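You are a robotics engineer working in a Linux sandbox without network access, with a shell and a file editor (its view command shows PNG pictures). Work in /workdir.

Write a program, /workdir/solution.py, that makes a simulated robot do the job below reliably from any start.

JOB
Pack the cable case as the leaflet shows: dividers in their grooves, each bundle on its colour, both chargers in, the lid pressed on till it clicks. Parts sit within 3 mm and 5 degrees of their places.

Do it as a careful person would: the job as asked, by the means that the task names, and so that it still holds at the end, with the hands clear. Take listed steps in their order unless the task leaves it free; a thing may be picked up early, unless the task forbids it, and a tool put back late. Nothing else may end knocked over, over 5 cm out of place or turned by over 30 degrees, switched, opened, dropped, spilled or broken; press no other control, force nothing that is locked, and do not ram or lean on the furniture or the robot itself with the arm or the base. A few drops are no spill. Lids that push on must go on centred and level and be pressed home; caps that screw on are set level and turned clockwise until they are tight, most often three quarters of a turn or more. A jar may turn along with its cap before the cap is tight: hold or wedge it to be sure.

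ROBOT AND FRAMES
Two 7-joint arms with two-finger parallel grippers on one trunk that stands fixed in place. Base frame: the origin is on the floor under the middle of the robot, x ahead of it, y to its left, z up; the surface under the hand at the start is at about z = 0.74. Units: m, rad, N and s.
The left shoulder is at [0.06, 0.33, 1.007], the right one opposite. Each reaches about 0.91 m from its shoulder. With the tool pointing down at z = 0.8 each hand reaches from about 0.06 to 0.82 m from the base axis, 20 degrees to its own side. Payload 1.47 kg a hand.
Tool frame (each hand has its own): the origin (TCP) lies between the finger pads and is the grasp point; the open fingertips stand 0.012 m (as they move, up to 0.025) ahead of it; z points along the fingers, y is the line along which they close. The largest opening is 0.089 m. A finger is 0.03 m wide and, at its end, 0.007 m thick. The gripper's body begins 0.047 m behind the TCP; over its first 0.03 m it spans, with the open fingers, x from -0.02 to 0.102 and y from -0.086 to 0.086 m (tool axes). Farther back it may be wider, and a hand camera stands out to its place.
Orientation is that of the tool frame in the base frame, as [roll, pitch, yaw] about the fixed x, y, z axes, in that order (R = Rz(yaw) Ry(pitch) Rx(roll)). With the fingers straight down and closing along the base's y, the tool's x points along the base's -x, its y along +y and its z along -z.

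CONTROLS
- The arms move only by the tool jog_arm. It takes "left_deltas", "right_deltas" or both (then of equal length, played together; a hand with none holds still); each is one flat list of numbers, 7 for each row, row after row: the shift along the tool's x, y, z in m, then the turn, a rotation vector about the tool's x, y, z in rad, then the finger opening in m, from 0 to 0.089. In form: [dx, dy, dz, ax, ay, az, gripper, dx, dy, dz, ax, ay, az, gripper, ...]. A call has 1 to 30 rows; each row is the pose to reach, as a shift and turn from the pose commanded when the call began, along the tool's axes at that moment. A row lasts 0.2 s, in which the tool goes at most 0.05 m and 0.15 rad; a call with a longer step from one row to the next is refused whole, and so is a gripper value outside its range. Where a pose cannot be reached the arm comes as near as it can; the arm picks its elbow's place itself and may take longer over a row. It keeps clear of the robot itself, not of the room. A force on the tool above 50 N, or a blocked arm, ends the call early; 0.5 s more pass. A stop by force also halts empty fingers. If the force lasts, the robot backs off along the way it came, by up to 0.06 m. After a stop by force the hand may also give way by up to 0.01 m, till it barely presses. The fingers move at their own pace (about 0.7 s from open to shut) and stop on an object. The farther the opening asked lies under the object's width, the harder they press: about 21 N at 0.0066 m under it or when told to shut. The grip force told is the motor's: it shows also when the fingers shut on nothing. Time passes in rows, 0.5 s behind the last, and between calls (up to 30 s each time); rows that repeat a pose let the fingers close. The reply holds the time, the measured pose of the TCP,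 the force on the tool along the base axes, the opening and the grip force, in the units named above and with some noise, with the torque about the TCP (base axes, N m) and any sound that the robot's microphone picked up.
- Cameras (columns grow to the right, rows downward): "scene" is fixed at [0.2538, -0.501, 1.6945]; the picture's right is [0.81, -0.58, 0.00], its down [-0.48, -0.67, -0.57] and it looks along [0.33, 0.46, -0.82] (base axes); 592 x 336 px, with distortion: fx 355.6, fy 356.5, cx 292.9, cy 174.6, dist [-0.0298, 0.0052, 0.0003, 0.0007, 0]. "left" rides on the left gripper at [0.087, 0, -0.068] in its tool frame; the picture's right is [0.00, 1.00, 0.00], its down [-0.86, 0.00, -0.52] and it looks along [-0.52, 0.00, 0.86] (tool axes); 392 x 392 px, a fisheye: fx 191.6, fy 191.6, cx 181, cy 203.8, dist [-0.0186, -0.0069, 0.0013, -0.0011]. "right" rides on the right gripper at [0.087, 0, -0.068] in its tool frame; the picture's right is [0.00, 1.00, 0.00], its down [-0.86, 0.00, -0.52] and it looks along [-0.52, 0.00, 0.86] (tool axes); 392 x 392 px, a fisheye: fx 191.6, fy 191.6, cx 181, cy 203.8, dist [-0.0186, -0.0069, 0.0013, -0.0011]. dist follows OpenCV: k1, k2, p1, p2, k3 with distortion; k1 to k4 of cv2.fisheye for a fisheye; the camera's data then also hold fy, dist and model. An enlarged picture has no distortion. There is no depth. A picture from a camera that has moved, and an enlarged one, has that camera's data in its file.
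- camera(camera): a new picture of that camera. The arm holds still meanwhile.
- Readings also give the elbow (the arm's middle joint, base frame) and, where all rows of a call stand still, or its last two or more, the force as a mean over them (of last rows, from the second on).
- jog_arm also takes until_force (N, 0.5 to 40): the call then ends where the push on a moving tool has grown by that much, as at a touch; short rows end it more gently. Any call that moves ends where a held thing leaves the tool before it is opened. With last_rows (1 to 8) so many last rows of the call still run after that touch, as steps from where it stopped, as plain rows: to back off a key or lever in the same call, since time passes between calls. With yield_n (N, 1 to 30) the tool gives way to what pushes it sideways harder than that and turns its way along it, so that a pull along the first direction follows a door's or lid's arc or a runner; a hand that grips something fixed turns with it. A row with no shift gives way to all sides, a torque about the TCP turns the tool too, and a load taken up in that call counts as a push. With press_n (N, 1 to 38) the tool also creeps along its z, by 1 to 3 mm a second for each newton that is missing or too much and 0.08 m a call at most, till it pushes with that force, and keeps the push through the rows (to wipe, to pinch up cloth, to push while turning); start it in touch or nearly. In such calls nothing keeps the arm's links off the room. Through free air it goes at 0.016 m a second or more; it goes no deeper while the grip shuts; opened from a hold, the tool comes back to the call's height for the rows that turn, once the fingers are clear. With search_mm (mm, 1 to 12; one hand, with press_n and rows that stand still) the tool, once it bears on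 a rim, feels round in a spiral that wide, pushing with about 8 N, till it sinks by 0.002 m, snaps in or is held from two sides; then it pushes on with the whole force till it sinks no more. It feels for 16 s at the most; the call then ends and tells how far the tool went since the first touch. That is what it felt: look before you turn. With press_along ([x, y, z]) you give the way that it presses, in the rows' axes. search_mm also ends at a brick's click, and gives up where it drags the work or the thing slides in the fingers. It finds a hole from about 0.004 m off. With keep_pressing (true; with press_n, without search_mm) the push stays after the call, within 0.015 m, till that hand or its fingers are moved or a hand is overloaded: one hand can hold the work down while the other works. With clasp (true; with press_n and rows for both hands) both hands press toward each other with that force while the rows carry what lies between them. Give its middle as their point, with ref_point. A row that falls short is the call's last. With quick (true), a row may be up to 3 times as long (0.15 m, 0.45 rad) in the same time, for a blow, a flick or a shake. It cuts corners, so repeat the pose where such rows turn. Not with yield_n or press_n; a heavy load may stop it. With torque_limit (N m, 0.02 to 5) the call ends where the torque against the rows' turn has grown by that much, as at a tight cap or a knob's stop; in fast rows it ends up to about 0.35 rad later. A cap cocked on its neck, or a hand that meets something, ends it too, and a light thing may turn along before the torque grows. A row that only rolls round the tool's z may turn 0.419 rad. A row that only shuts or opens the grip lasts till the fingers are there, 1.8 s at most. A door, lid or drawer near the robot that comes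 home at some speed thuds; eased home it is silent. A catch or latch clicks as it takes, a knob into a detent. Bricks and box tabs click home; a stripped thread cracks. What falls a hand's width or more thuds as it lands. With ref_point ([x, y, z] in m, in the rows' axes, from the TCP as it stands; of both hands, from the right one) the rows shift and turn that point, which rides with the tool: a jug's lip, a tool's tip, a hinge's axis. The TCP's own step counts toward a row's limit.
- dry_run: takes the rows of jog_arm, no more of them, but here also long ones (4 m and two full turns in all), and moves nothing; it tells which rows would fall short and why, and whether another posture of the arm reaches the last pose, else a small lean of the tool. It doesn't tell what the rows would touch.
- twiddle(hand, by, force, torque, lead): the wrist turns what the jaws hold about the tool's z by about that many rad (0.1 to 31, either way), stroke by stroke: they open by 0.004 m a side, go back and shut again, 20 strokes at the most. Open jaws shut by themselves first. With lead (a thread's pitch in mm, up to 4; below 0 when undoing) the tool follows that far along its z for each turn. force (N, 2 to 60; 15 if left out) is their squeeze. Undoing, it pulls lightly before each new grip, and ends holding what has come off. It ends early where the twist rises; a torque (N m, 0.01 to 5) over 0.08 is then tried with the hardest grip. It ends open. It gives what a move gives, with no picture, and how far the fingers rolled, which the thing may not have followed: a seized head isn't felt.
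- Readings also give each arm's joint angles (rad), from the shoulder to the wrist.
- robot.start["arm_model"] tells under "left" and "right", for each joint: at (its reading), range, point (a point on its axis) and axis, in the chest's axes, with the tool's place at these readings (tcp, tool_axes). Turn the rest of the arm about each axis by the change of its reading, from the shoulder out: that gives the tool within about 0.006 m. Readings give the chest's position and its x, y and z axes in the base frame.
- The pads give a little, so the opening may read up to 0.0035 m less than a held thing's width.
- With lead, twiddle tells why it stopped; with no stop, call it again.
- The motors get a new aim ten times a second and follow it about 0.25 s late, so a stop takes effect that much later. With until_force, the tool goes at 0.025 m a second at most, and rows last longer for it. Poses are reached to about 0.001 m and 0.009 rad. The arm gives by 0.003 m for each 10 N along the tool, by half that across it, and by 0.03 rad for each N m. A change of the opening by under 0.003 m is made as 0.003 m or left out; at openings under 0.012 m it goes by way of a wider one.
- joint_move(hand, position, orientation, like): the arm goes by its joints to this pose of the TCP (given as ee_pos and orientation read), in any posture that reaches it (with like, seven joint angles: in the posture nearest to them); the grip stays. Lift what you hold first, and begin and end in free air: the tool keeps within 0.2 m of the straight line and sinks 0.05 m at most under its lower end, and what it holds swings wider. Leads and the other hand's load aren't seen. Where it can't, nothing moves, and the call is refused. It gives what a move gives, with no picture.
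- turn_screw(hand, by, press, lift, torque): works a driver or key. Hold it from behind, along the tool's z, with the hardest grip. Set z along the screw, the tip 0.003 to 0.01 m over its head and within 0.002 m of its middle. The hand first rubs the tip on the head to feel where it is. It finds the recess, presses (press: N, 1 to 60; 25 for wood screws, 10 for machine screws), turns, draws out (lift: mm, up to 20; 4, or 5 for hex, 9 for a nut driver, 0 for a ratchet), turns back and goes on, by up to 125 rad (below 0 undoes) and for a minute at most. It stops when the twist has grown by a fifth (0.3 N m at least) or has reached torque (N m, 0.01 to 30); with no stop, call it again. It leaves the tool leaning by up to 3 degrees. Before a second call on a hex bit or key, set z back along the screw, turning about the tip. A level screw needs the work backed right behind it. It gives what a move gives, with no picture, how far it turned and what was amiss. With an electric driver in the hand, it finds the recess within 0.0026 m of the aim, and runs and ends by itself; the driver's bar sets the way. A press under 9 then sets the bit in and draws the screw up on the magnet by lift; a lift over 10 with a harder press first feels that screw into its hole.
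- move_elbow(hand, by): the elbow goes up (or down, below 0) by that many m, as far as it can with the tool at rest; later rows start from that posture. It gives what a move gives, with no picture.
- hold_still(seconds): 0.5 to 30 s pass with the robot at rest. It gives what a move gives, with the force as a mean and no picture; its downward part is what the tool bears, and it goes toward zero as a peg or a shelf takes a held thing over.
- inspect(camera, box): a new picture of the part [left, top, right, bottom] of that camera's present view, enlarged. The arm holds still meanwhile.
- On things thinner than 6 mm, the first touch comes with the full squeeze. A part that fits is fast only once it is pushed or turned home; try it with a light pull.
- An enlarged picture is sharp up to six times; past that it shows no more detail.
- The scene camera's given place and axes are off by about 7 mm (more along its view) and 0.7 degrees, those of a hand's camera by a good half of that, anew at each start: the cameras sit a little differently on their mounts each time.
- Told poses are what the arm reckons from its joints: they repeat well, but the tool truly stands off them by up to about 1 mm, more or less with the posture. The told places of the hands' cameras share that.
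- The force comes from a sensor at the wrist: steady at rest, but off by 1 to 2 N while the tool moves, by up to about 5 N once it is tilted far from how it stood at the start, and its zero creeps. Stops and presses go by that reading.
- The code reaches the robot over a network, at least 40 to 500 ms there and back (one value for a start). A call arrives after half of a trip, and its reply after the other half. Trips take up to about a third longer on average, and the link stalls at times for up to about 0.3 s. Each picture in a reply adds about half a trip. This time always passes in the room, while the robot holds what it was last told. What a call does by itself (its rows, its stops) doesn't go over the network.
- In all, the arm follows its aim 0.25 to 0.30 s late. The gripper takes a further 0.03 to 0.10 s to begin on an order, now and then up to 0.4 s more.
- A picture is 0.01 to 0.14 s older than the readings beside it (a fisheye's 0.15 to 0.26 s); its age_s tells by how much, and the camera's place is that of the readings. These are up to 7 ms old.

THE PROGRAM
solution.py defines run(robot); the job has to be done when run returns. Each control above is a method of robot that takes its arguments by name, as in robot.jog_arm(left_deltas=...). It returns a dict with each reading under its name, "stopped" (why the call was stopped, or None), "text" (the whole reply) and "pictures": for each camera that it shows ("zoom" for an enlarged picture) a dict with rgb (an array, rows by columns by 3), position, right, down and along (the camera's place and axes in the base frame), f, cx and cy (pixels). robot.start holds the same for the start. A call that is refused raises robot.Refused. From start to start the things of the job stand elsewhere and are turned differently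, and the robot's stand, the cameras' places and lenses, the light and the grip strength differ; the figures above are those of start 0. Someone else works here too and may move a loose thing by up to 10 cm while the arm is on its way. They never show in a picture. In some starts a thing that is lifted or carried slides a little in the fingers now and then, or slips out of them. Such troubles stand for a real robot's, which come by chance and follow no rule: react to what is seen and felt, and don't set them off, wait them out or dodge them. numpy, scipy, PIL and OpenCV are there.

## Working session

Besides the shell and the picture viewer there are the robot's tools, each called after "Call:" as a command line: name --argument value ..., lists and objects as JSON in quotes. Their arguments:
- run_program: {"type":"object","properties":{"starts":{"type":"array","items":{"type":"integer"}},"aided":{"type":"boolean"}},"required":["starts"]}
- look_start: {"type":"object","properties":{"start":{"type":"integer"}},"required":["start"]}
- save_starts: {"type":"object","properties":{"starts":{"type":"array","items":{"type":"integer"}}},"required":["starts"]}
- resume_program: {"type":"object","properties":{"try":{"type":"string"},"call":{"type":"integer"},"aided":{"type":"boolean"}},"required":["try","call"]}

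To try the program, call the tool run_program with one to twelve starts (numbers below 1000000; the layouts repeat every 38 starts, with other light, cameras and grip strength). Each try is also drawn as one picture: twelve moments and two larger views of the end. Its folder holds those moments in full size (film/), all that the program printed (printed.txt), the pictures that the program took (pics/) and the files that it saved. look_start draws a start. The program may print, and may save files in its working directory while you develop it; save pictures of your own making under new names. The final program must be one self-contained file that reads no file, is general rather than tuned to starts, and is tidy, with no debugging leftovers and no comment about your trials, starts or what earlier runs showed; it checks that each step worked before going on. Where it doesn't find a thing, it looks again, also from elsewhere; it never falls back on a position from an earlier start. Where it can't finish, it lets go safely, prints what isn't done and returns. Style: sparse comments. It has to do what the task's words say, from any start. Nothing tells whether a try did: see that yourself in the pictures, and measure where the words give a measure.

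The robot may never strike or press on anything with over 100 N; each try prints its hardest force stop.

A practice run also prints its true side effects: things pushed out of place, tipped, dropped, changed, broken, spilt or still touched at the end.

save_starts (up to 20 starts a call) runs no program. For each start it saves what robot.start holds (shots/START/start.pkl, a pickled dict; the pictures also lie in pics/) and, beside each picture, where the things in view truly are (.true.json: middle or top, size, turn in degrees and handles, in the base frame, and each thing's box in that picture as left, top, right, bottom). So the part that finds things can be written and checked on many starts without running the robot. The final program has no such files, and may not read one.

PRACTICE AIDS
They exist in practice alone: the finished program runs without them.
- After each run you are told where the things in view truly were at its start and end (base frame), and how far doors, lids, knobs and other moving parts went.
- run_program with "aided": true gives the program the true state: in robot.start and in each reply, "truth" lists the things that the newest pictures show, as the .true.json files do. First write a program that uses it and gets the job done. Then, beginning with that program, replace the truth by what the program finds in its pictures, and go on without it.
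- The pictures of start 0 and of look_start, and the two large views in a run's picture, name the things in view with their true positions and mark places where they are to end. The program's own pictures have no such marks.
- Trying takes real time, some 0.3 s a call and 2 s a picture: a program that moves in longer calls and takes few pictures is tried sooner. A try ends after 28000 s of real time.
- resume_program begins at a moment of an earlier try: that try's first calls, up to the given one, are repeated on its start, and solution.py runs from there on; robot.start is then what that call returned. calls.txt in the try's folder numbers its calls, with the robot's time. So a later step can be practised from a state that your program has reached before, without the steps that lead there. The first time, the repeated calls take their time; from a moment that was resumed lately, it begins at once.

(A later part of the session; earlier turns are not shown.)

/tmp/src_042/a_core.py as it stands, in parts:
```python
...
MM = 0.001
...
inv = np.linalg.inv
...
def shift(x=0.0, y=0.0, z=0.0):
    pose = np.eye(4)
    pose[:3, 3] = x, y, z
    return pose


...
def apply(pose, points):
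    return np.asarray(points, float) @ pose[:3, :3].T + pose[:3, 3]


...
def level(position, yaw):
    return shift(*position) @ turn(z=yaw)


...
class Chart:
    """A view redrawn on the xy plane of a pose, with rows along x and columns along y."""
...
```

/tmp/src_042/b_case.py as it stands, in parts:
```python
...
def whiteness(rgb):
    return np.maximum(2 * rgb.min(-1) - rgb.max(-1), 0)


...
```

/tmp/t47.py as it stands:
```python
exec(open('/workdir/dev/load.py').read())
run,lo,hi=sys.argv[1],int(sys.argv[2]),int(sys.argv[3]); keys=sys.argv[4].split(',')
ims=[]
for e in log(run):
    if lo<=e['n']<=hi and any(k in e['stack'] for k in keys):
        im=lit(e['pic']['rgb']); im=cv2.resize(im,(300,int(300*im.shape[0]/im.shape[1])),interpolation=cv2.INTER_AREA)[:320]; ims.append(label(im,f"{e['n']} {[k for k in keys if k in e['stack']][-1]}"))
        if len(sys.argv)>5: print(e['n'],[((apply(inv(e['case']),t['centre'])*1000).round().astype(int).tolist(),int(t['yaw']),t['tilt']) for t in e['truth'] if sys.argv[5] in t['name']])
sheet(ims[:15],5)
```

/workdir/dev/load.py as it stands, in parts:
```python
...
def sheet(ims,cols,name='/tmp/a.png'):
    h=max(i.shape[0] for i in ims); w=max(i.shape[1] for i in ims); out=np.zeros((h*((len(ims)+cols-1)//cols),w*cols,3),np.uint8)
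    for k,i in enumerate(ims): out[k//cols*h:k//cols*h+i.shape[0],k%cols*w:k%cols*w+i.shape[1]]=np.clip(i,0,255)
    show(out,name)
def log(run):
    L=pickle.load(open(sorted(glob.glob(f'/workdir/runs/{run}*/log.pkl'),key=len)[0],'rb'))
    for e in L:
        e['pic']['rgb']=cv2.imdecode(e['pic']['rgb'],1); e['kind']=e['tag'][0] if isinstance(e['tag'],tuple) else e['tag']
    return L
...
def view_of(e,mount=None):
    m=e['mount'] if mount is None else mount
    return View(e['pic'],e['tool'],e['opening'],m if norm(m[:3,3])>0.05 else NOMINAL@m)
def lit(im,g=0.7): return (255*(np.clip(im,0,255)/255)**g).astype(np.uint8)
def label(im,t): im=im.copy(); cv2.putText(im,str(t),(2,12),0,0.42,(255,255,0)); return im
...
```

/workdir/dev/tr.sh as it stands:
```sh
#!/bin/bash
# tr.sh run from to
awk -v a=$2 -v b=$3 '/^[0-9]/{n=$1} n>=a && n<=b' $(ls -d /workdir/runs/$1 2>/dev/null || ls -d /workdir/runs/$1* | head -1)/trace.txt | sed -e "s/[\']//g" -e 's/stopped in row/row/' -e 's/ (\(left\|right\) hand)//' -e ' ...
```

Call:
run_program --starts '[38,39,40,41,42,43,44,45]' --aided true

```text
start 38: the program ran to its end; ended at 798 s after 560 calls; force stops 0; side effects: none; picture: runs/043_start38/film.png
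truly, at the start (base frame, m): case divider middle [0.51, -0.29, 0.766], turned -90.0 degrees; case divider middle [0.546, -0.29, 0.766], turned -90.0 degrees; case divider middle [0.582, -0.29, 0.766], turned -90.0 degrees; case divider middle [0.618, -0.29, 0.766], turned -90.0 degrees; cable bundle middle [0.765, 0.31, 0.761], turned -71.0 degrees; cable bundle middle [0.498, 0.37, 0.761], turned -177.0 degrees; cable bundle middle [0.653, 0.344, 0.761], turned 30.0 degrees; cable bundle middle [0.543, 0.261, 0.761], turned 106.0 degrees; cable bundle middle [0.716, 0.202, 0.761], turned 0.0 degrees; travel charger middle [0.458, -0.335, 0.759], turned 158.0 degrees; travel charger middle [0.75, -0.345, 0.759], turned 24.0 degrees; case lid middle [0.718, -0.01, 0.762], turned -90.0 degrees; cable case middle [0.544, -0.01, 0.766], turned -90.0 degrees; green work board middle [0.628, -0.01, 0.75], turned -90.0 degrees; orange t-shirt middle [0.537, -0.535, 0.767], its own corners (two of the hem, then the upper outer ends) [[0.528, -0.574, 0.746], [0.546, -0.588, 0.745], [0.628, -0.542, 0.746], [0.458, -0.631, 0.745]], the middle of its top edge [0.488, -0.531, 0.745], 25% lying open
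truly, at the end (base frame, m): case divider middle [0.552, 0.094, 0.767], turned 179.0 degrees; case divider middle [0.551, 0.002, 0.767], turned 179.0 degrees; case divider middle [0.551, -0.044, 0.767], turned 180.0 degrees; case divider middle [0.552, 0.048, 0.767], turned 179.0 degrees; cable bundle middle [0.552, 0.117, 0.765], turned -2.0 degrees; cable bundle middle [0.552, 0.071, 0.765], turned 1.0 degrees; cable bundle middle [0.552, 0.025, 0.765], turned 2.0 degrees; cable bundle middle [0.551, -0.021, 0.765], turned 0.0 degrees; cable bundle middle [0.551, -0.066, 0.765], turned -1.0 degrees; travel charger middle [0.581, -0.126, 0.763], turned 89.0 degrees; travel charger middle [0.52, -0.125, 0.763], turned -91.0 degrees; case lid middle [0.551, -0.009, 0.791], turned -90.0 degrees; orange t-shirt middle [0.537, -0.535, 0.767], its own corners (two of the hem, then the upper outer ends) [[0.528, -0.574, 0.746], [0.546, -0.588, 0.745], [0.628, -0.542, 0.746], [0.458, -0.631, 0.745]], the middle of its top edge [0.488, -0.531, 0.745], 25% lying open; laundry basket middle [0.55, -0.542, 0.76], turned -90.0 degrees; cable case middle [0.551, -0.009, 0.766], turned -90.0 degrees
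probes 1111111111211
12:

start 39: the program ran to its end; ended at 849 s after 512 calls; force stops 0; side effects: none; picture: runs/043_start39/film.png
truly, at the start (base frame, m): case divider middle [0.51, -0.24, 0.766], turned -90.0 degrees; case divider middle [0.546, -0.24, 0.766], turned -90.0 degrees; case divider middle [0.582, -0.24, 0.766], turned -90.0 degrees; case divider middle [0.618, -0.24, 0.766], turned -90.0 degrees; cable bundle middle [0.716, 0.321, 0.761], turned 3.0 degrees; cable bundle middle [0.731, 0.42, 0.758], turned 74.0 degrees; cable bundle middle [0.556, 0.384, 0.761], turned 23.0 degrees; cable bundle middle [0.532, 0.23, 0.761], turned 178.0 degrees; cable bundle middle [0.716, 0.252, 0.761], turned 0.0 degrees; travel charger middle [0.723, -0.17, 0.759], turned 80.0 degrees; travel charger middle [0.736, -0.299, 0.759], turned -65.0 degrees; case lid middle [0.718, 0.04, 0.762], turned -90.0 degrees; cable case middle [0.545, 0.04, 0.766], turned -90.0 degrees; orange t-shirt middle [0.537, -0.485, 0.767], its own corners (two of the hem, then the upper outer ends) [[0.528, -0.524, 0.746], [0.546, -0.538, 0.745], [0.628, -0.492, 0.746], [0.458, -0.581, 0.745]], the middle of its top edge [0.488, -0.481, 0.745], 25% lying open; green work board middle [0.628, 0.04, 0.75], turned -90.0 degrees; laundry basket middle [0.55, -0.492, 0.76], turned -90.0 degrees
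truly, at the end (base frame, m): case divider middle [0.551, 0.076, 0.767], turned 176.0 degrees; case divider middle [0.548, 0.03, 0.767], turned 176.0 degrees; case divider middle [0.542, -0.062, 0.767], turned 176.0 degrees; case divider middle [0.545, -0.016, 0.767], turned 176.0 degrees; cable bundle middle [0.553, 0.1, 0.765], turned -5.0 degrees; cable bundle middle [0.55, 0.054, 0.765], turned -1.0 degrees; cable bundle middle [0.546, 0.007, 0.765], turned -1.0 degrees; cable bundle middle [0.543, -0.038, 0.765], turned -3.0 degrees; cable bundle middle [0.541, -0.084, 0.765], turned -5.0 degrees; travel charger middle [0.506, -0.14, 0.763], turned -94.0 degrees; travel charger middle [0.569, -0.145, 0.763], turned 86.0 degrees; case lid middle [0.544, -0.027, 0.791], turned -94.0 degrees; orange t-shirt middle [0.537, -0.485, 0.767], its own corners (two of the hem, then the upper outer ends) [[0.528, -0.524, 0.746], [0.546, -0.538, 0.745], [0.628, -0.492, 0.746], [0.458, -0.581, 0.745]], the middle of its top edge [0.488, -0.481, 0.745], 25% lying open; laundry basket middle [0.55, -0.492, 0.76], turned -90.0 degrees; cable case middle [0.544, -0.027, 0.766], turned -94.0 degrees
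  # slid 225 cable bundle [-4. -1.  4.] tilt 11 op 0.0111
  # slid 239 cable bundle [ 6. -1. -5.] tilt 0 op 0.0111
probes 1111111111111
12: cha(2,0,0,0,t0)

start 40: the program ran to its end; ended at 917 s after 549 calls; force stops 0; side effects: none; picture: runs/043_start40/film.png
truly, at the start (base frame, m): case divider middle [0.511, -0.29, 0.766], turned -90.0 degrees; case divider middle [0.547, -0.29, 0.766], turned -90.0 degrees; case divider middle [0.583, -0.29, 0.766], turned -90.0 degrees; case divider middle [0.619, -0.29, 0.766], turned -90.0 degrees; cable bundle middle [0.715, 0.271, 0.761], turned 3.0 degrees; cable bundle middle [0.753, 0.368, 0.758], turned -107.0 degrees; cable bundle middle [0.487, 0.371, 0.758], turned -85.0 degrees; cable bundle middle [0.56, 0.225, 0.761], turned -5.0 degrees; cable bundle middle [0.736, 0.181, 0.761], turned 0.0 degrees; travel charger middle [0.693, -0.217, 0.759], turned 40.0 degrees; travel charger middle [0.766, -0.321, 0.759], turned 167.0 degrees; case lid middle [0.718, -0.01, 0.762], turned -90.0 degrees; cable case middle [0.545, -0.01, 0.766], turned -90.0 degrees; green work board middle [0.628, -0.01, 0.75], turned -90.0 degrees; orange t-shirt middle [0.537, -0.535, 0.767], its own corners (two of the hem, then the upper outer ends) [[0.528, -0.574, 0.746], [0.546, -0.588, 0.745], [0.628, -0.542, 0.746], [0.458, -0.631, 0.745]], the middle of its top edge [0.489, -0.531, 0.745], 25% lying open; laundry basket middle [0.55, -0.542, 0.76], turned -90.0 degrees
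truly, at the end (base frame, m): case divider middle [0.55, 0.096, 0.767], turned 180.0 degrees; case divider middle [0.55, 0.05, 0.767], turned 180.0 degrees; case divider middle [0.55, 0.003, 0.767], turned 180.0 degrees; case divider middle [0.55, -0.043, 0.767], turned 180.0 degrees; cable bundle middle [0.55, 0.119, 0.765], turned -2.0 degrees; cable bundle middle [0.55, 0.073, 0.765], turned 2.0 degrees; cable bundle middle [0.55, 0.027, 0.765], turned 3.0 degrees; cable bundle middle [0.55, -0.02, 0.765], turned 0.0 degrees; cable bundle middle [0.55, -0.065, 0.765], turned -2.0 degrees; travel charger middle [0.518, -0.124, 0.763], turned -90.0 degrees; travel charger middle [0.581, -0.125, 0.763], turned 90.0 degrees; case lid middle [0.55, -0.008, 0.791], turned -90.0 degrees; orange t-shirt middle [0.537, -0.535, 0.767], its own corners (two of the hem, then the upper outer ends) [[0.528, -0.574, 0.746], [0.546, -0.588, 0.745], [0.628, -0.542, 0.746], [0.458, -0.631, 0.745]], the middle of its top edge [0.489, -0.531, 0.745], 25% lying open; laundry basket middle [0.55, -0.542, 0.76], turned -90.0 degrees; cable case middle [0.55, -0.008, 0.766], turned -90.0 degrees
probes 1111111111111
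12:

start 41: the program ran to its end; ended at 817 s after 512 calls; force stops 0; side effects: none; picture: runs/043_start41/film.png
truly, at the start (base frame, m): case divider middle [0.51, -0.34, 0.766], turned -90.0 degrees; case divider middle [0.546, -0.34, 0.766], turned -90.0 degrees; case divider middle [0.582, -0.34, 0.766], turned -90.0 degrees; case divider middle [0.618, -0.34, 0.766], turned -90.0 degrees; cable bundle middle [0.716, 0.221, 0.761], turned 3.0 degrees; cable bundle middle [0.705, 0.29, 0.761], turned -2.0 degrees; cable bundle middle [0.601, 0.319, 0.757], turned 73.0 degrees; cable bundle middle [0.523, 0.162, 0.761], turned 151.0 degrees; cable bundle middle [0.684, 0.152, 0.761], turned -4.0 degrees; travel charger middle [0.668, -0.272, 0.759], turned -103.0 degrees; travel charger middle [0.688, -0.403, 0.759], turned -94.0 degrees; case lid middle [0.718, -0.06, 0.762], turned -90.0 degrees; cable case middle [0.544, -0.06, 0.766], turned -90.0 degrees; orange t-shirt middle [0.537, -0.585, 0.767], its own corners (two of the hem, then the upper outer ends) [[0.528, -0.624, 0.746], [0.546, -0.638, 0.745], [0.628, -0.592, 0.746], [0.458, -0.681, 0.745]], the middle of its top edge [0.488, -0.581, 0.745], 25% lying open; laundry basket middle [0.55, -0.592, 0.76], turned -90.0 degrees; green work board middle [0.628, -0.06, 0.75], turned -90.0 degrees
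truly, at the end (base frame, m): case divider middle [0.551, 0.043, 0.767], turned 180.0 degrees; case divider middle [0.551, -0.003, 0.767], turned 179.0 degrees; case divider middle [0.551, -0.048, 0.767], turned 180.0 degrees; case divider middle [0.551, -0.094, 0.767], turned 179.0 degrees; cable bundle middle [0.551, 0.066, 0.765], turned -2.0 degrees; cable bundle middle [0.551, 0.02, 0.765], turned 0.0 degrees; cable bundle middle [0.551, -0.025, 0.765], turned 0.0 degrees; cable bundle middle [0.55, -0.071, 0.765], turned 0.0 degrees; cable bundle middle [0.551, -0.117, 0.765], turned -2.0 degrees; travel charger middle [0.519, -0.175, 0.763], turned -91.0 degrees; travel charger middle [0.582, -0.176, 0.763], turned 90.0 degrees; case lid middle [0.551, -0.06, 0.791], turned -91.0 degrees; orange t-shirt middle [0.537, -0.585, 0.767], its own corners (two of the hem, then the upper outer ends) [[0.528, -0.624, 0.746], [0.546, -0.638, 0.745], [0.628, -0.592, 0.746], [0.458, -0.681, 0.745]], the middle of its top edge [0.488, -0.581, 0.745], 25% lying open; cable case middle [0.551, -0.06, 0.766], turned -91.0 degrees; laundry basket middle [0.55, -0.592, 0.76], turned -90.0 degrees
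probes 3111111111111
12: bun(-2,0,0,-1,t0) cha(2,1,0,1,t0)

start 42: the program ran to its end; ended at 926 s after 551 calls; force stops 0; side effects: none; picture: runs/043_start42/film.png
truly, at the start (base frame, m): case divider middle [0.51, -0.24, 0.766], turned -90.0 degrees; case divider middle [0.546, -0.24, 0.766], turned -90.0 degrees; case divider middle [0.582, -0.24, 0.766], turned -90.0 degrees; case divider middle [0.618, -0.24, 0.766], turned -90.0 degrees; cable bundle middle [0.716, 0.321, 0.761], turned 3.0 degrees; cable bundle middle [0.764, 0.421, 0.758], turned -79.0 degrees; cable bundle middle [0.592, 0.418, 0.757], turned -140.0 degrees; cable bundle middle [0.585, 0.254, 0.761], turned 162.0 degrees; cable bundle middle [0.716, 0.252, 0.761], turned 0.0 degrees; travel charger middle [0.678, -0.214, 0.759], turned -83.0 degrees; travel charger middle [0.668, -0.288, 0.759], turned 113.0 degrees; case lid middle [0.718, 0.04, 0.762], turned -90.0 degrees; cable case middle [0.545, 0.04, 0.766], turned -90.0 degrees; green work board middle [0.628, 0.04, 0.75], turned -90.0 degrees; orange t-shirt middle [0.537, -0.485, 0.767], its own corners (two of the hem, then the upper outer ends) [[0.528, -0.524, 0.746], [0.546, -0.538, 0.745], [0.628, -0.492, 0.746], [0.458, -0.581, 0.745]], the middle of its top edge [0.488, -0.481, 0.745], 25% lying open
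truly, at the end (base frame, m): case divider middle [0.55, 0.142, 0.767], turned 179.0 degrees; case divider middle [0.549, 0.095, 0.767], turned 179.0 degrees; case divider middle [0.549, 0.05, 0.767], turned 179.0 degrees; case divider middle [0.549, 0.004, 0.767], turned 179.0 degrees; cable bundle middle [0.55, 0.165, 0.765], turned -2.0 degrees; cable bundle middle [0.55, 0.118, 0.765], turned 0.0 degrees; cable bundle middle [0.548, 0.072, 0.765], turned 1.0 degrees; cable bundle middle [0.549, 0.027, 0.765], turned 0.0 degrees; cable bundle middle [0.547, -0.019, 0.765], turned -1.0 degrees; travel charger middle [0.516, -0.077, 0.763], turned -90.0 degrees; travel charger middle [0.58, -0.078, 0.763], turned 89.0 degrees; case lid middle [0.549, 0.038, 0.791], turned -91.0 degrees; orange t-shirt middle [0.537, -0.485, 0.767], its own corners (two of the hem, then the upper outer ends) [[0.528, -0.524, 0.746], [0.546, -0.538, 0.745], [0.628, -0.492, 0.746], [0.458, -0.581, 0.745]], the middle of its top edge [0.488, -0.481, 0.745], 25% lying open; laundry basket middle [0.55, -0.492, 0.76], turned -90.0 degrees; cable case middle [0.549, 0.038, 0.766], turned -91.0 degrees
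probes 1111111111111
12: cha(2,1,0,0,t0)

start 43: the program ran to its end; ended at 738 s after 477 calls; force stops 0; side effects: none; picture: runs/043_start43/film.png
truly, at the start (base frame, m): case divider middle [0.51, -0.29, 0.766], turned -90.0 degrees; case divider middle [0.546, -0.29, 0.766], turned -90.0 degrees; case divider middle [0.582, -0.29, 0.766], turned -90.0 degrees; case divider middle [0.618, -0.29, 0.766], turned -90.0 degrees; cable bundle middle [0.716, 0.271, 0.761], turned 3.0 degrees; cable bundle middle [0.691, 0.384, 0.753], turned -5.0 degrees; cable bundle middle [0.567, 0.34, 0.761], turned 125.0 degrees; cable bundle middle [0.561, 0.225, 0.761], turned -5.0 degrees; cable bundle middle [0.716, 0.202, 0.761], turned 0.0 degrees; travel charger middle [0.7, -0.231, 0.759], turned 83.0 degrees; travel charger middle [0.715, -0.335, 0.759], turned -85.0 degrees; case lid middle [0.718, -0.01, 0.762], turned -90.0 degrees; cable case middle [0.544, -0.01, 0.766], turned -90.0 degrees; green work board middle [0.628, -0.01, 0.75], turned -90.0 degrees; orange t-shirt middle [0.537, -0.535, 0.767], its own corners (two of the hem, then the upper outer ends) [[0.528, -0.574, 0.746], [0.546, -0.588, 0.745], [0.628, -0.542, 0.746], [0.458, -0.631, 0.745]], the middle of its top edge [0.488, -0.531, 0.745], 25% lying open; laundry basket middle [0.55, -0.542, 0.76], turned -90.0 degrees
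truly, at the end (base frame, m): case divider middle [0.551, 0.093, 0.767], turned 180.0 degrees; case divider middle [0.551, 0.046, 0.767], turned 180.0 degrees; case divider middle [0.551, -0.045, 0.767], turned 180.0 degrees; case divider middle [0.551, 0.001, 0.767], turned 180.0 degrees; cable bundle middle [0.551, 0.115, 0.765], turned -1.0 degrees; cable bundle middle [0.551, 0.069, 0.765], turned 0.0 degrees; cable bundle middle [0.551, 0.024, 0.765], turned 2.0 degrees; cable bundle middle [0.551, -0.021, 0.765], turned 1.0 degrees; cable bundle middle [0.551, -0.067, 0.765], turned -1.0 degrees; travel charger middle [0.52, -0.126, 0.763], turned -90.0 degrees; travel charger middle [0.583, -0.127, 0.763], turned 90.0 degrees; case lid middle [0.551, -0.01, 0.791], turned -90.0 degrees; orange t-shirt middle [0.537, -0.535, 0.767], its own corners (two of the hem, then the upper outer ends) [[0.528, -0.574, 0.746], [0.546, -0.588, 0.745], [0.628, -0.542, 0.746], [0.458, -0.631, 0.745]], the middle of its top edge [0.488, -0.531, 0.745], 25% lying open; laundry basket middle [0.55, -0.542, 0.76], turned -90.0 degrees; cable case middle [0.551, -0.01, 0.766], turned -90.0 degrees
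probes 1111111111111
12:

start 44: the program ran to its end; ended at 1538 s after 1022 calls; force stops 0; side effects: none; picture: runs/043_start44/film.png
truly, at the start (base frame, m): case divider middle [0.56, -0.24, 0.766], turned -90.0 degrees; case divider middle [0.596, -0.24, 0.766], turned -90.0 degrees; case divider middle [0.632, -0.24, 0.766], turned -90.0 degrees; case divider middle [0.668, -0.24, 0.766], turned -90.0 degrees; cable bundle middle [0.766, 0.321, 0.761], turned 3.0 degrees; cable bundle middle [0.784, 0.395, 0.761], turned -149.0 degrees; cable bundle middle [0.678, 0.428, 0.757], turned -83.0 degrees; cable bundle middle [0.634, 0.269, 0.761], turned -88.0 degrees; cable bundle middle [0.766, 0.252, 0.761], turned 0.0 degrees; travel charger middle [0.736, -0.171, 0.759], turned 84.0 degrees; travel charger middle [0.809, -0.276, 0.759], turned 0.0 degrees; case lid middle [0.768, 0.04, 0.762], turned -90.0 degrees; cable case middle [0.595, 0.04, 0.766], turned -90.0 degrees; green work board middle [0.678, 0.04, 0.75], turned -90.0 degrees
truly, at the end (base frame, m): case divider middle [0.597, 0.143, 0.767], turned 180.0 degrees; case divider middle [0.597, 0.097, 0.767], turned 180.0 degrees; case divider middle [0.596, 0.005, 0.767], turned 180.0 degrees; case divider middle [0.597, 0.051, 0.767], turned 180.0 degrees; cable bundle middle [0.597, 0.167, 0.765], turned -2.0 degrees; cable bundle middle [0.596, 0.12, 0.765], turned 1.0 degrees; cable bundle middle [0.597, 0.073, 0.765], turned 2.0 degrees; cable bundle middle [0.597, 0.029, 0.765], turned 0.0 degrees; cable bundle middle [0.596, -0.017, 0.765], turned -2.0 degrees; travel charger middle [0.565, -0.076, 0.763], turned -90.0 degrees; travel charger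 middle [0.628, -0.077, 0.763], turned 90.0 degrees; case lid middle [0.714, 0.143, 0.781], turned -82.0 degrees; orange t-shirt middle [0.587, -0.485, 0.767], its own corners (two of the hem, then the upper outer ends) [[0.578, -0.524, 0.746], [0.596, -0.538, 0.745], [0.678, -0.492, 0.746], [0.508, -0.581, 0.745]], the middle of its top edge [0.538, -0.481, 0.745], 25% lying open; laundry basket middle [0.6, -0.492, 0.76], turned -90.0 degrees
  # slid 353 cable bundle [-5.  2.  2.] tilt 8 op 0.0112
  # slid 356 cable bundle [ 6.  0. -5.] tilt 0 op 0.0112
  # 535 stopped in row 4 (left hand): the held thing left the tool; the commanded pose is now the 
fit_lid: the left arm stopped in row 4 (left hand): the held thing left the tool; the commanded pose is now the measured one
  # at 536
fit_lid: it is no longer where it was
  # at 544
  # 560 stopped in row 9 (left hand): the held thing left the tool; the commanded pose is now the 
fit_lid: the left arm stopped in row 9 (left hand): the held thing left the tool; the commanded pose is now the measured one
  # at 561
fit_lid: the grip read 0.0000 m
  # at 570
fit_lid: the lid was not found
  # at 621
fit_lid: the lid was not found
  # at 672
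fit_lid: the lid was not found
  # at 723
fit_lid: it is no longer where it was
  # at 731
fit_lid: the lid was not found
  # at 782
fit_lid: it is no longer where it was
  # at 795
fit_lid: the lid was not found
  # at 848
fit_lid: it is no longer where it was
  # at 861
fit_lid: the lid was not found
  # at 914
fit_lid: the lid was not found
  # at 965
fit_lid: the lid was not found
  # at 1016
Not done: the lid (the lid was not found).
probes 11111111111
1: lid(0,0,-10,0,t15)!!

start 45: the program ran to its end; ended at 955 s after 551 calls; force stops 0; side effects: none; picture: runs/043_start45/film.png
truly, at the start (base frame, m): case divider middle [0.51, -0.24, 0.766], turned -90.0 degrees; case divider middle [0.546, -0.24, 0.766], turned -90.0 degrees; case divider middle [0.582, -0.24, 0.766], turned -90.0 degrees; case divider middle [0.618, -0.24, 0.766], turned -90.0 degrees; cable bundle middle [0.716, 0.321, 0.761], turned 3.0 degrees; cable bundle middle [0.533, 0.373, 0.761], turned -19.0 degrees; cable bundle middle [0.569, 0.233, 0.761], turned 9.0 degrees; cable bundle middle [0.574, 0.306, 0.761], turned 178.0 degrees; cable bundle middle [0.716, 0.252, 0.761], turned 0.0 degrees; travel charger middle [0.681, -0.194, 0.759], turned -49.0 degrees; travel charger middle [0.724, -0.269, 0.759], turned -75.0 degrees; case lid middle [0.708, 0.02, 0.762], turned 92.0 degrees; cable case middle [0.545, 0.04, 0.766], turned -90.0 degrees; green work board middle [0.628, 0.04, 0.75], turned -90.0 degrees; orange t-shirt middle [0.537, -0.485, 0.767], its own corners (two of the hem, then the upper outer ends) [[0.528, -0.524, 0.746], [0.546, -0.538, 0.745], [0.628, -0.492, 0.746], [0.458, -0.581, 0.745]], the middle of its top edge [0.488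, -0.481, 0.745], 25% lying open
truly, at the end (base frame, m): case divider middle [0.55, 0.097, 0.767], turned 180.0 degrees; case divider middle [0.549, 0.051, 0.767], turned 180.0 degrees; case divider middle [0.549, 0.006, 0.767], turned 180.0 degrees; case divider middle [0.549, 0.144, 0.767], turned 180.0 degrees; cable bundle middle [0.55, 0.167, 0.765], turned -1.0 degrees; cable bundle middle [0.55, 0.121, 0.765], turned 1.0 degrees; cable bundle middle [0.548, 0.075, 0.765], turned 2.0 degrees; cable bundle middle [0.55, 0.029, 0.765], turned 0.0 degrees; cable bundle middle [0.549, -0.016, 0.765], turned -2.0 degrees; travel charger middle [0.518, -0.075, 0.763], turned -90.0 degrees; travel charger middle [0.58, -0.076, 0.763], turned 90.0 degrees; case lid middle [0.549, 0.041, 0.791], turned 90.0 degrees; orange t-shirt middle [0.537, -0.485, 0.767], its own corners (two of the hem, then the upper outer ends) [[0.528, -0.524, 0.746], [0.546, -0.538, 0.745], [0.628, -0.492, 0.746], [0.458, -0.581, 0.745]], the middle of its top edge [0.488, -0.481, 0.745], 25% lying open; laundry basket middle [0.55, -0.492, 0.76], turned -90.0 degrees; cable case middle [0.549, 0.041, 0.766], turned -90.0 degrees
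  # 481 stopped in row 6 (left hand): the held thing left the tool; the commanded pose is now the 
fit_lid: the left arm stopped in row 6 (left hand): the held thing left the tool; the commanded pose is now the measured one
  # at 482
fit_lid: it is no longer where it was
  # at 492
fit_lid: it lies out of reach
  # at 499
fit_lid: it lies out of reach
  # at 510
fit_lid: it lies out of reach
  # at 517
probes 1111111111111
12:
```

```bash
cd /workdir; dev/tr.sh 043_start44 526 572; echo; dev/tr.sh 043_start45 474 500
```

```text
526 t857.9 travel.swing left [159.2 6.3 117. ] F[0.2, -0.2, 0.1] el0.24,0.0 op0.0 g21.4 
527 t859.2 move.play left [159. 6.3 78.7] F[0.0, -0.1, 0.0] el0.23,0.0 op0.0457 g0.0 
529 t860.8 move.play left [159.1 6.4 78.9] F[0.1, -0.2, 0.0] el0.23,0.0 op0.0457 g0.0 
530 t864.9 take.feel left [166.8 6.3 41.5] F[-1.3, 0.3, 2.8] el0.23,0.0 op0.0461 g0.9 
531 t866.0 take.grip left [167.3 6. 42.5] F[-0.1, 0.3, 3.3] el0.23,0.0 op0.0184 g27.6 
532 t868.2 move.play left [157.3 6. 83. ] F[0.0, -0.3, -1.9] el0.23,0.0 op0.0169 g28.6 | lid [-0.3 1.3 30.5] yaw -91.0 tilt 7
533 t869.3 move.play left [156.8 6.1 94.5] F[-0.2, 0.0, -1.9] el0.23,0.0 op0.0169 g27.7 | lid [-0.1 1.7 29.9] yaw -91.0 tilt 7
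534 t871.4 glide.play left [157.9 115.1 94.8] F[-0.1, -0.1, -1.9] el0.28,0.1 op0.0169 g27.8 | lid [-0.2 1.2 30.3] yaw -90.0 tilt 7
535 t872.8 move.play left [158.1 114.9 64. ] F[0.0, -0.1, 0.0] el0.28,0.1 op0.0 g22.2 row 4: the held thing left the tool | lid [-4.1 -1. 52.1] yaw -91.0 tilt 0
537 t877.0 move.play left [158.1 114.9 116.5] F[-0.1, 0.2, 0.2] el0.28,0.1 op0.0 g23.1 
538 t878.1 move.play right [-265.5 -370.5 231.3] F[0.3, -0.5, 0.4] el-0.33,0.0 op0.0 g19.7 
539 t880.6 travel.swing left [-57.5 34.6 192.4] F[-0.2, -0.1, 0.2] el0.28,-0.0 op0.0 g22.9 
540 t881.8 move.play left [-57. 34.4 192.6] F[0.0, 0.1, 0.1] el0.28,-0.0 op0.0 g22.5 
542 t885.4 travel.swing left [164.8 115.2 116.2] F[-0.3, -0.1, 0.3] el0.28,0.0 op0.0 g22.5 
543 t887.0 move.play left [165.2 114.4 79.6] F[0.0, 0.0, 0.5] el0.28,0.1 op0.0461 g0.0 
545 t889.2 move.play left [165. 115.3 116.3] F[-0.1, -0.1, 0.3] el0.28,0.1 op0.0461 g0.1 
546 t890.4 move.play right [-265.5 -370.5 231.3] F[0.3, -0.7, 0.4] el-0.33,0.0 op0.0 g20.1 
547 t892.9 travel.swing left [-56.9 34.3 193. ] F[-0.2, 0.1, 0.2] el0.29,-0.0 op0.0461 g0.1 
548 t894.5 move.play left [-56.6 34.4 192.9] F[-0.1, 0.0, 0.2] el0.29,-0.0 op0.0 g22.3 
550 t897.5 travel.swing left [163.4 198.7 116.6] F[0.0, -0.2, 0.4] el0.31,0.0 op0.0 g21.2 
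551 t898.8 move.play left [162.9 198.6 80.5] F[-0.1, 0.3, 0.0] el0.31,0.0 op0.0338 g0.0 
553 t900.3 move.play left [160.1 198. 80.5] F[0.0, 0.2, 0.3] el0.31,0.0 op0.0338 g0.0 
554 t904.4 take.feel left [160.5 197.9 41. ] F[0.0, -0.1, 0.5] el0.31,0.0 op0.0338 g0.0 
555 t905.7 take.grip left [160.2 198.1 40.7] F[-0.2, 0.0, 0.2] el0.31,0.0 op0.0158 g28.0 
556 t907.8 move.play left [160.2 197.6 85.4] F[-0.3, 0.1, -1.5] el0.31,0.1 op0.0158 g27.7 | lid [ 0.6 0.5 27.6] yaw -90.0 tilt 0
557 t909.2 move.play left [159.7 197.3 52.3] F[-0.2, 0.2, -1.9] el0.31,0.1 op0.0158 g27.6 | lid [ 0.4 0. 27.5] yaw -90.0 tilt 0
559 t911.0 move.play left [160.4 197.7 95.4] F[0.0, 0.0, -1.6] el0.31,0.1 op0.0158 g27.8 | lid [ 0.9 0.7 26.7] yaw -90.0 tilt 0
560 t913.5 glide.play left [53.7 69.4 99.1] F[-0.3, 0.3, 0.2] el0.27,0.1 op0.0 g23.0 row 9: the held thing left the tool | lid [-43.6 -45.6 56. ] yaw -86.0 tilt 16
562 t916.7 move.play left [ 53.7 69.1 116. ] F[-0.4, 0.1, 0.0] el0.27,0.1 op0.0 g22.2 
563 t917.8 move.play right [-265.5 -370.5 231.3] F[0.0, -0.1, 0.1] el-0.33,0.0 op0.0 g20.0 
564 t919.8 travel.swing left [ 49.5 76.7 116.1] F[0.0, -0.1, 0.1] el0.29,0.0 op0.0 g22.7 
565 t920.9 move.play left [49.4 77.5 96.8] F[0.0, 0.1, 0.6] el0.29,0.0 op0.0457 g0.1 
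566 t922.0 move.play left [49.4 77.6 96.8] F[-0.1, 0.0, 0.7] el0.29,0.0 op0.0457 g0.0 
567 t924.8 take.feel left [50.6 77.3 77.5] F[-0.2, 0.1, 0.2] el0.29,0.0 op0.0457 g0.0 row 10: TOUCH 
568 t925.9 move.play left [50.8 77.1 78.7] F[-0.1, -0.1, 0.2] el0.29,0.0 op0.0457 g0.1 
569 t927.5 take.grip left [50.7 77. 78.6] F[0.0, -0.2, 0.2] el0.29,0.0 op0.0 g23.2 
570 t928.8 take.grip left [50.7 77. 78.5] F[0.0, -0.2, 0.3] el0.29,0.0 op0.0461 g0.1 
571 t930.9 move.play left [ 50.8 77.7 117. ] F[0.2, -0.1, 0.1] el0.29,0.0 op0.0461 g0.1 
572 t932.0 move.play right [-265.5 -370.5 231.3] F[0.0, -0.2, -0.1] el-0.33,0.0 op0.0 g20.1 


475 t830.1 travel.swing left [161.4 -15. 115.8] F[-0.1, -0.3, 0.6] el0.23,0.0 op0.0 g21.6 
476 t831.6 move.play left [161.4 -14.7 80.6] F[-0.5, -0.2, 1.2] el0.23,0.0 op0.0339 g0.0 
478 t833.4 move.play left [161.4 -14.8 80.6] F[0.0, -0.2, 1.2] el0.23,0.0 op0.0339 g0.1 
479 t837.7 take.feel left [161.9 -14.6 40.4] F[0.1, -0.6, 1.1] el0.23,0.0 op0.0339 g0.1 
480 t839.0 take.grip left [161.8 -14.6 40.4] F[0.2, -0.3, 1.3] el0.23,0.0 op0.0159 g27.8 
481 t840.9 move.play left [161.5 -14. 80.7] F[-0.2, -0.2, 0.0] el0.23,0.0 op0.0 g22.4 row 6: the held thing left the tool | lid [-6.7 -1. 66.5] yaw 92.0 tilt 0
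483 t844.8 move.play left [162. -13.8 117.2] F[-0.1, -0.9, -0.2] el0.23,0.0 op0.0 g22.9 
484 t846.1 move.play right [-213.5 -371.4 232.1] F[0.3, -0.1, 0.5] el-0.33,0.0 op0.0 g21.8 
485 t848.6 travel.swing left [-59.2 37.6 178.7] F[-0.3, -0.5, 1.7] el0.30,-0.0 op0.0 g22.2 
486 t849.9 move.play left [-58.7 37.4 178.6] F[-0.4, -0.8, 1.8] el0.30,-0.0 op0.0 g22.9 
488 t852.6 travel.swing left [-218.1 289. 232.4] F[0.0, -0.1, 0.9] el0.33,-0.0 op0.0 g23.2 
489 t853.9 move.play left [-217.9 288.8 232.3] F[0.0, -0.4, 0.8] el0.33,-0.0 op0.0 g22.7 
490 t857.0 travel.swing right [145.5 -23.1 117.1] F[0.1, 0.4, 1.0] el-0.21,0.0 op0.0 g21.2 
491 t858.5 move.play right [145.4 -23. 81.3] F[0.7, 0.2, 0.7] el-0.21,0.0 op0.0339 g0.1 
493 t860.4 move.play left [-217.6 288.7 232.7] F[0.0, 0.0, 0.8] el0.33,-0.0 op0.0 g22.2 
494 t862.5 move.play right [145.6 -23.4 117.5] F[0.6, 0.2, 0.4] el-0.21,0.0 op0.0339 g0.0 
495 t865.6 travel.swing right [-214.2 -372. 231.9] F[0.7, -0.3, 0.5] el-0.33,0.0 op0.0339 g0.0 
496 t866.9 move.play right [-213.8 -371.6 232.1] F[0.4, -0.1, 0.9] el-0.33,0.0 op0.0339 g0.0 
497 t869.0 travel.swing left [-58.3 36.6 178.1] F[-0.3, -0.8, 1.2] el0.30,0.0 op0.0 g23.1 
498 t870.2 move.play left [-58.4 36.8 178.1] F[-0.4, -0.7, 1.0] el0.30,0.0 op0.0 g22.3 
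500 t872.5 move.play left [-58.4 36.8 178.1] F[-0.2, -0.6, 1.0] el0.30,0.0 op0.0 g22.1 
```

```bash
cd /workdir; python3 /tmp/t47.py 043_start44 526 600 fit_lid,take_lid,sight,survey lid
```

```text
528 [([171, 1, 13], -90, 0)]
541 [([170, 110, 13], -91, 0)]
544 [([160, 192, 13], -90, 0)]
549 [([160, 192, 13], -90, 0)]
552 [([160, 192, 13], -90, 0)]
558 [([160, 192, 25], -90, 0)]
575 [([117, 104, 32], -82, 15)]
578 [([117, 104, 32], -82, 15)]
583 [([117, 104, 33], -82, 15)]
588 [([117, 104, 32], -82, 15)]
593 [([117, 104, 33], -82, 15)]
598 [([117, 104, 32], -82, 15)]
```

View /tmp/a.png

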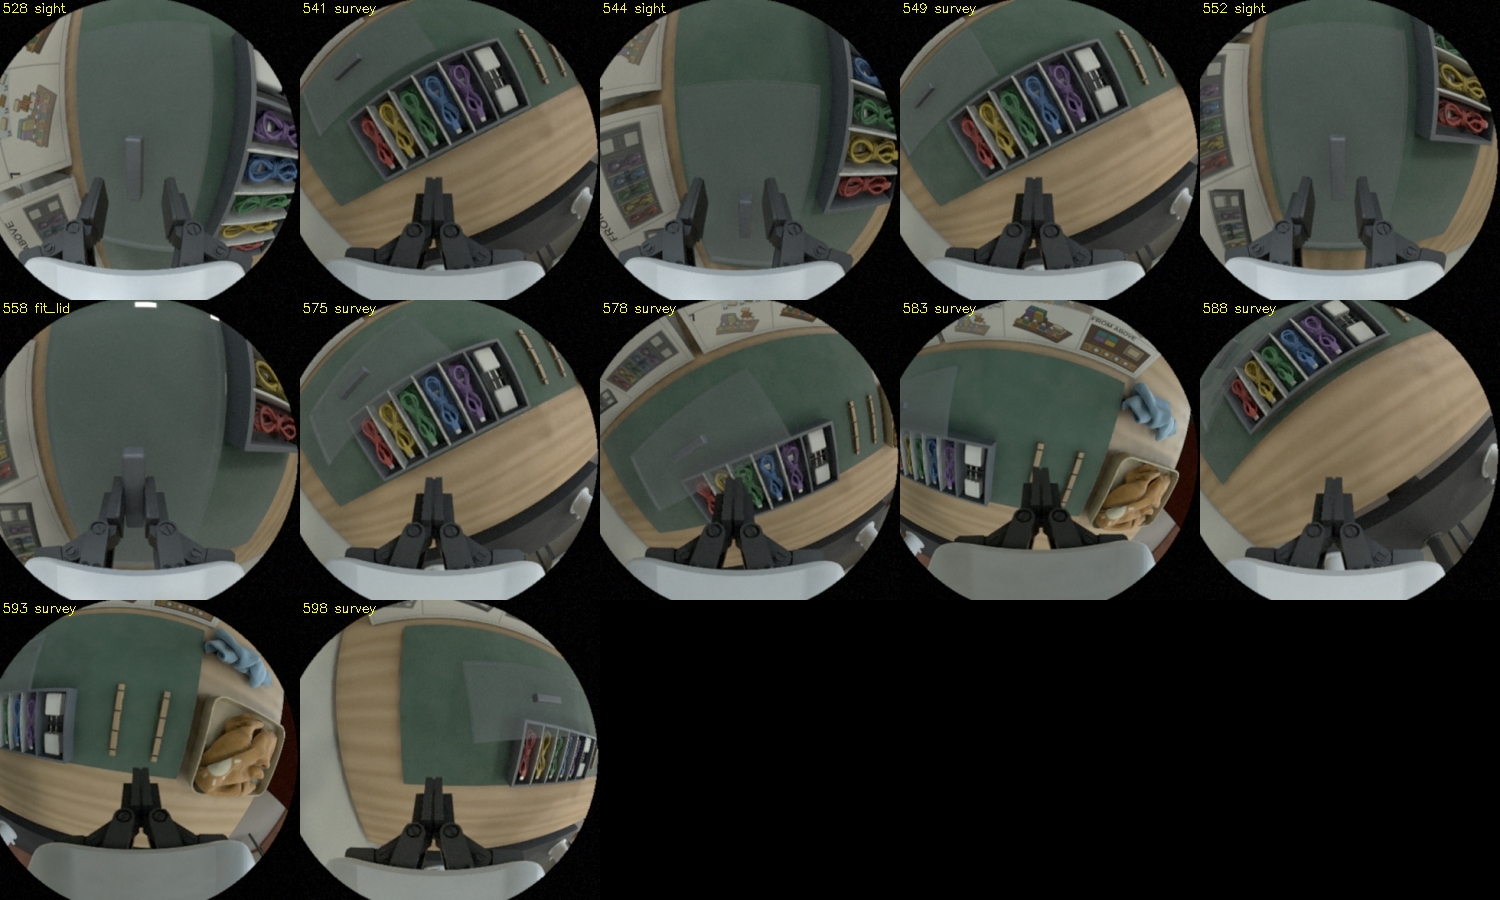

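```bash
cd /workdir; cat > /tmp/t63.py <<'E'
exec(open('/workdir/dev/load.py').read())
ims=[]
for run,ns in (('043_start44',(528,552,575,578)),('042_start9',None)):
    L=log(run)
    if ns is None:
        ns=[e['n'] for e in L if 'take_lid' in e['stack']]; print(ns); ns=ns[4:10]
    for e in L:
        if e['n'] in ns:
            t=[t for t in e['truth'] if 'lid' in t['name']]
            if not t: continue
            t=t[0]; v=view_of(e); print(e['n'],t,(apply(inv(e['case']),t['centre'])*1000).round())
            P=level(t['centre'],np.radians(t['yaw']))@shift(z=0.014)
            ch=Chart(v,P,0.075,0.06,0.4*MM); im=lit(ch.rgb)
            for k in range(-70,71,10): cv2.line(im,(0,int((k+75)/0.4)),(6,int((k+75)/0.4)),(255,255,0)); 
            for k in range(-50,51,10): cv2.line(im,(int((k+60)/0.4),368),(int((k+60)/0.4),375),(255,255,0))
            ims.append(label(im,e['n']))
sheet(ims,5)
E
python3 /tmp/t63.py
```

```text
528 {'name': 'case lid', 'centre': [0.768, 0.04, 0.762], 'size': [0.317, 0.147, 0.029], 'yaw': -90.0, 'tilt': 0, 'foot_top_z': [0.748, 0.777]} [171.   1.  13.]
552 {'name': 'case lid', 'centre': [0.757, 0.231, 0.762], 'size': [0.317, 0.147, 0.029], 'yaw': -90.0, 'tilt': 0, 'foot_top_z': [0.748, 0.777]} [160. 192.  13.]
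575 {'name': 'case lid', 'centre': [0.714, 0.143, 0.781], 'size': [0.317, 0.147, 0.029], 'yaw': -82.0, 'tilt': 15, 'foot_top_z': [0.748, 0.813]} [117. 104.  32.]
578 {'name': 'case lid', 'centre': [0.714, 0.143, 0.781], 'size': [0.317, 0.147, 0.029], 'yaw': -82.0, 'tilt': 15, 'foot_top_z': [0.748, 0.813]} [117. 104.  32.]
[1182, 1185, 1192, 1197, 1199, 1224, 1229, 1232, 1235, 1238, 1243, 1248, 1253, 1258, 1263, 1268, 1273, 1276, 1279, 1282, 1287, 1292, 1297, 1302, 1309, 1314, 1317, 1320, 1323, 1328, 1333, 1338, 1343, 1346, 1353, 1358, 1361, 1364, 1367, 1374, 1379, 1382, 1385, 1388, 1393, 1398, 1403, 1408, 1413, 1418, 1423, 1426, 1429, 1432, 1437, 1442, 1447, 1452, 1457, 1462, 1467, 1470, 1473, 1476, 1481, 1486, 1491, 1496, 1503, 1508, 1511, 1514, 1517, 1522, 1527, 1532, 1537, 1540, 1547, 1552, 1555, 1558, 1561, 1566, 1571, 1576, 1581, 1584, 1591, 1596, 1599, 1602, 1605, 1610, 1615, 1620, 1625, 1630, 1635, 1640, 1643, 1646, 1649, 1656, 1661, 1664, 1667]
1199 {'name': 'case lid', 'centre': [0.706, -0.07, 0.762], 'size': [0.317, 0.147, 0.029], 'yaw': -90.0, 'tilt': 0, 'foot_top_z': [0.748, 0.777]} [156. -85.  14.]
1224 {'name': 'case lid', 'centre': [0.581, 0.004, 0.797], 'size': [0.317, 0.147, 0.029], 'yaw': -92.0, 'tilt': 4, 'foot_top_z': [0.773, 0.821]} [ 29. -15.  49.]
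1229 {'name': 'case lid', 'centre': [0.581, 0.004, 0.797], 'size': [0.317, 0.147, 0.029], 'yaw': -92.0, 'tilt': 4, 'foot_top_z': [0.773, 0.821]} [ 29. -15.  49.]
1232 {'name': 'case lid', 'centre': [0.581, 0.004, 0.797], 'size': [0.317, 0.147, 0.029], 'yaw': -92.0, 'tilt': 4, 'foot_top_z': [0.773, 0.821]} [ 29. -15.  49.]
1235 {'name': 'case lid', 'centre': [0.581, 0.004, 0.797], 'size': [0.317, 0.147, 0.029], 'yaw': -92.0, 'tilt': 4, 'foot_top_z': [0.773, 0.821]} [ 29. -15.  49.]
1238 {'name': 'case lid', 'centre': [0.581, 0.004, 0.797], 'size': [0.317, 0.147, 0.029], 'yaw': -92.0, 'tilt': 4, 'foot_top_z': [0.773, 0.821]} [ 29. -15.  49.]
```

View /tmp/a.png

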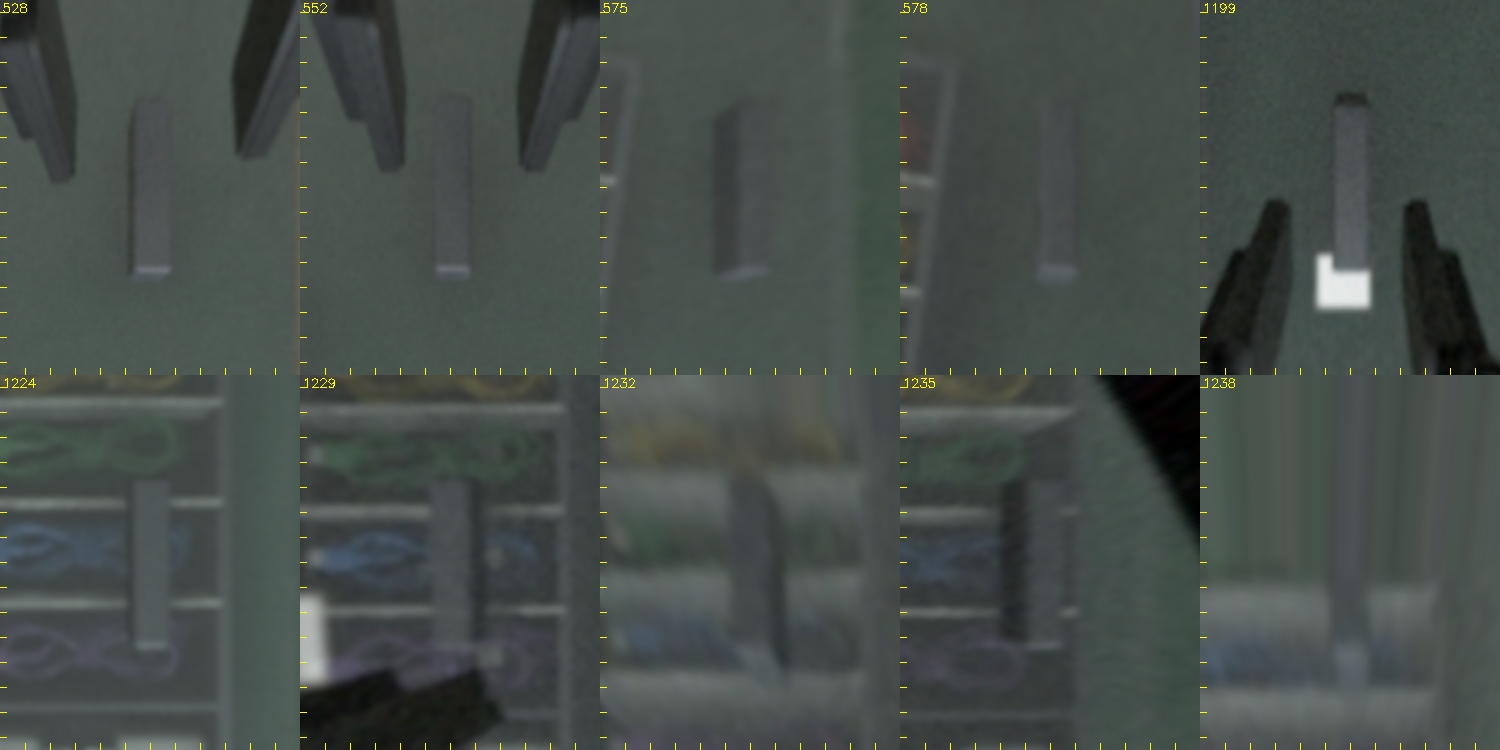

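```bash
cd /workdir; cat > /tmp/t64.py <<'E'
exec(open('/workdir/dev/load.py').read())
ims=[]
for run,ns in (('043_start44',(541,575,578)),('042_start9',(1224,1229,1235)),('043_start45',(487,500)),('043_start38',None),('043_start41',None)):
    L=log(run)
    if ns is None: ns=[e['n'] for e in L if 'take_lid' in e['stack']][:1]
    for e in L:
        if e['n'] in ns:
            v=view_of(e)
            ch=Chart(v,e['case']@shift(0.04,0,0.025),0.27,0.3,2*MM); rgb=cv2.blur(ch.rgb,(3,3))
            g=whiteness(rgb)/(rgb.max(2)+1)*ch.seen
            ims+=[label(lit(ch.rgb),e['n']),np.dstack([g*255]*3)]
ims=ims[0:10:2]+ims[1:10:2]+ims[10::2]+ims[11::2]
sheet(ims,5)
E
python3 /tmp/t64.py
```

```text
(no output)
```

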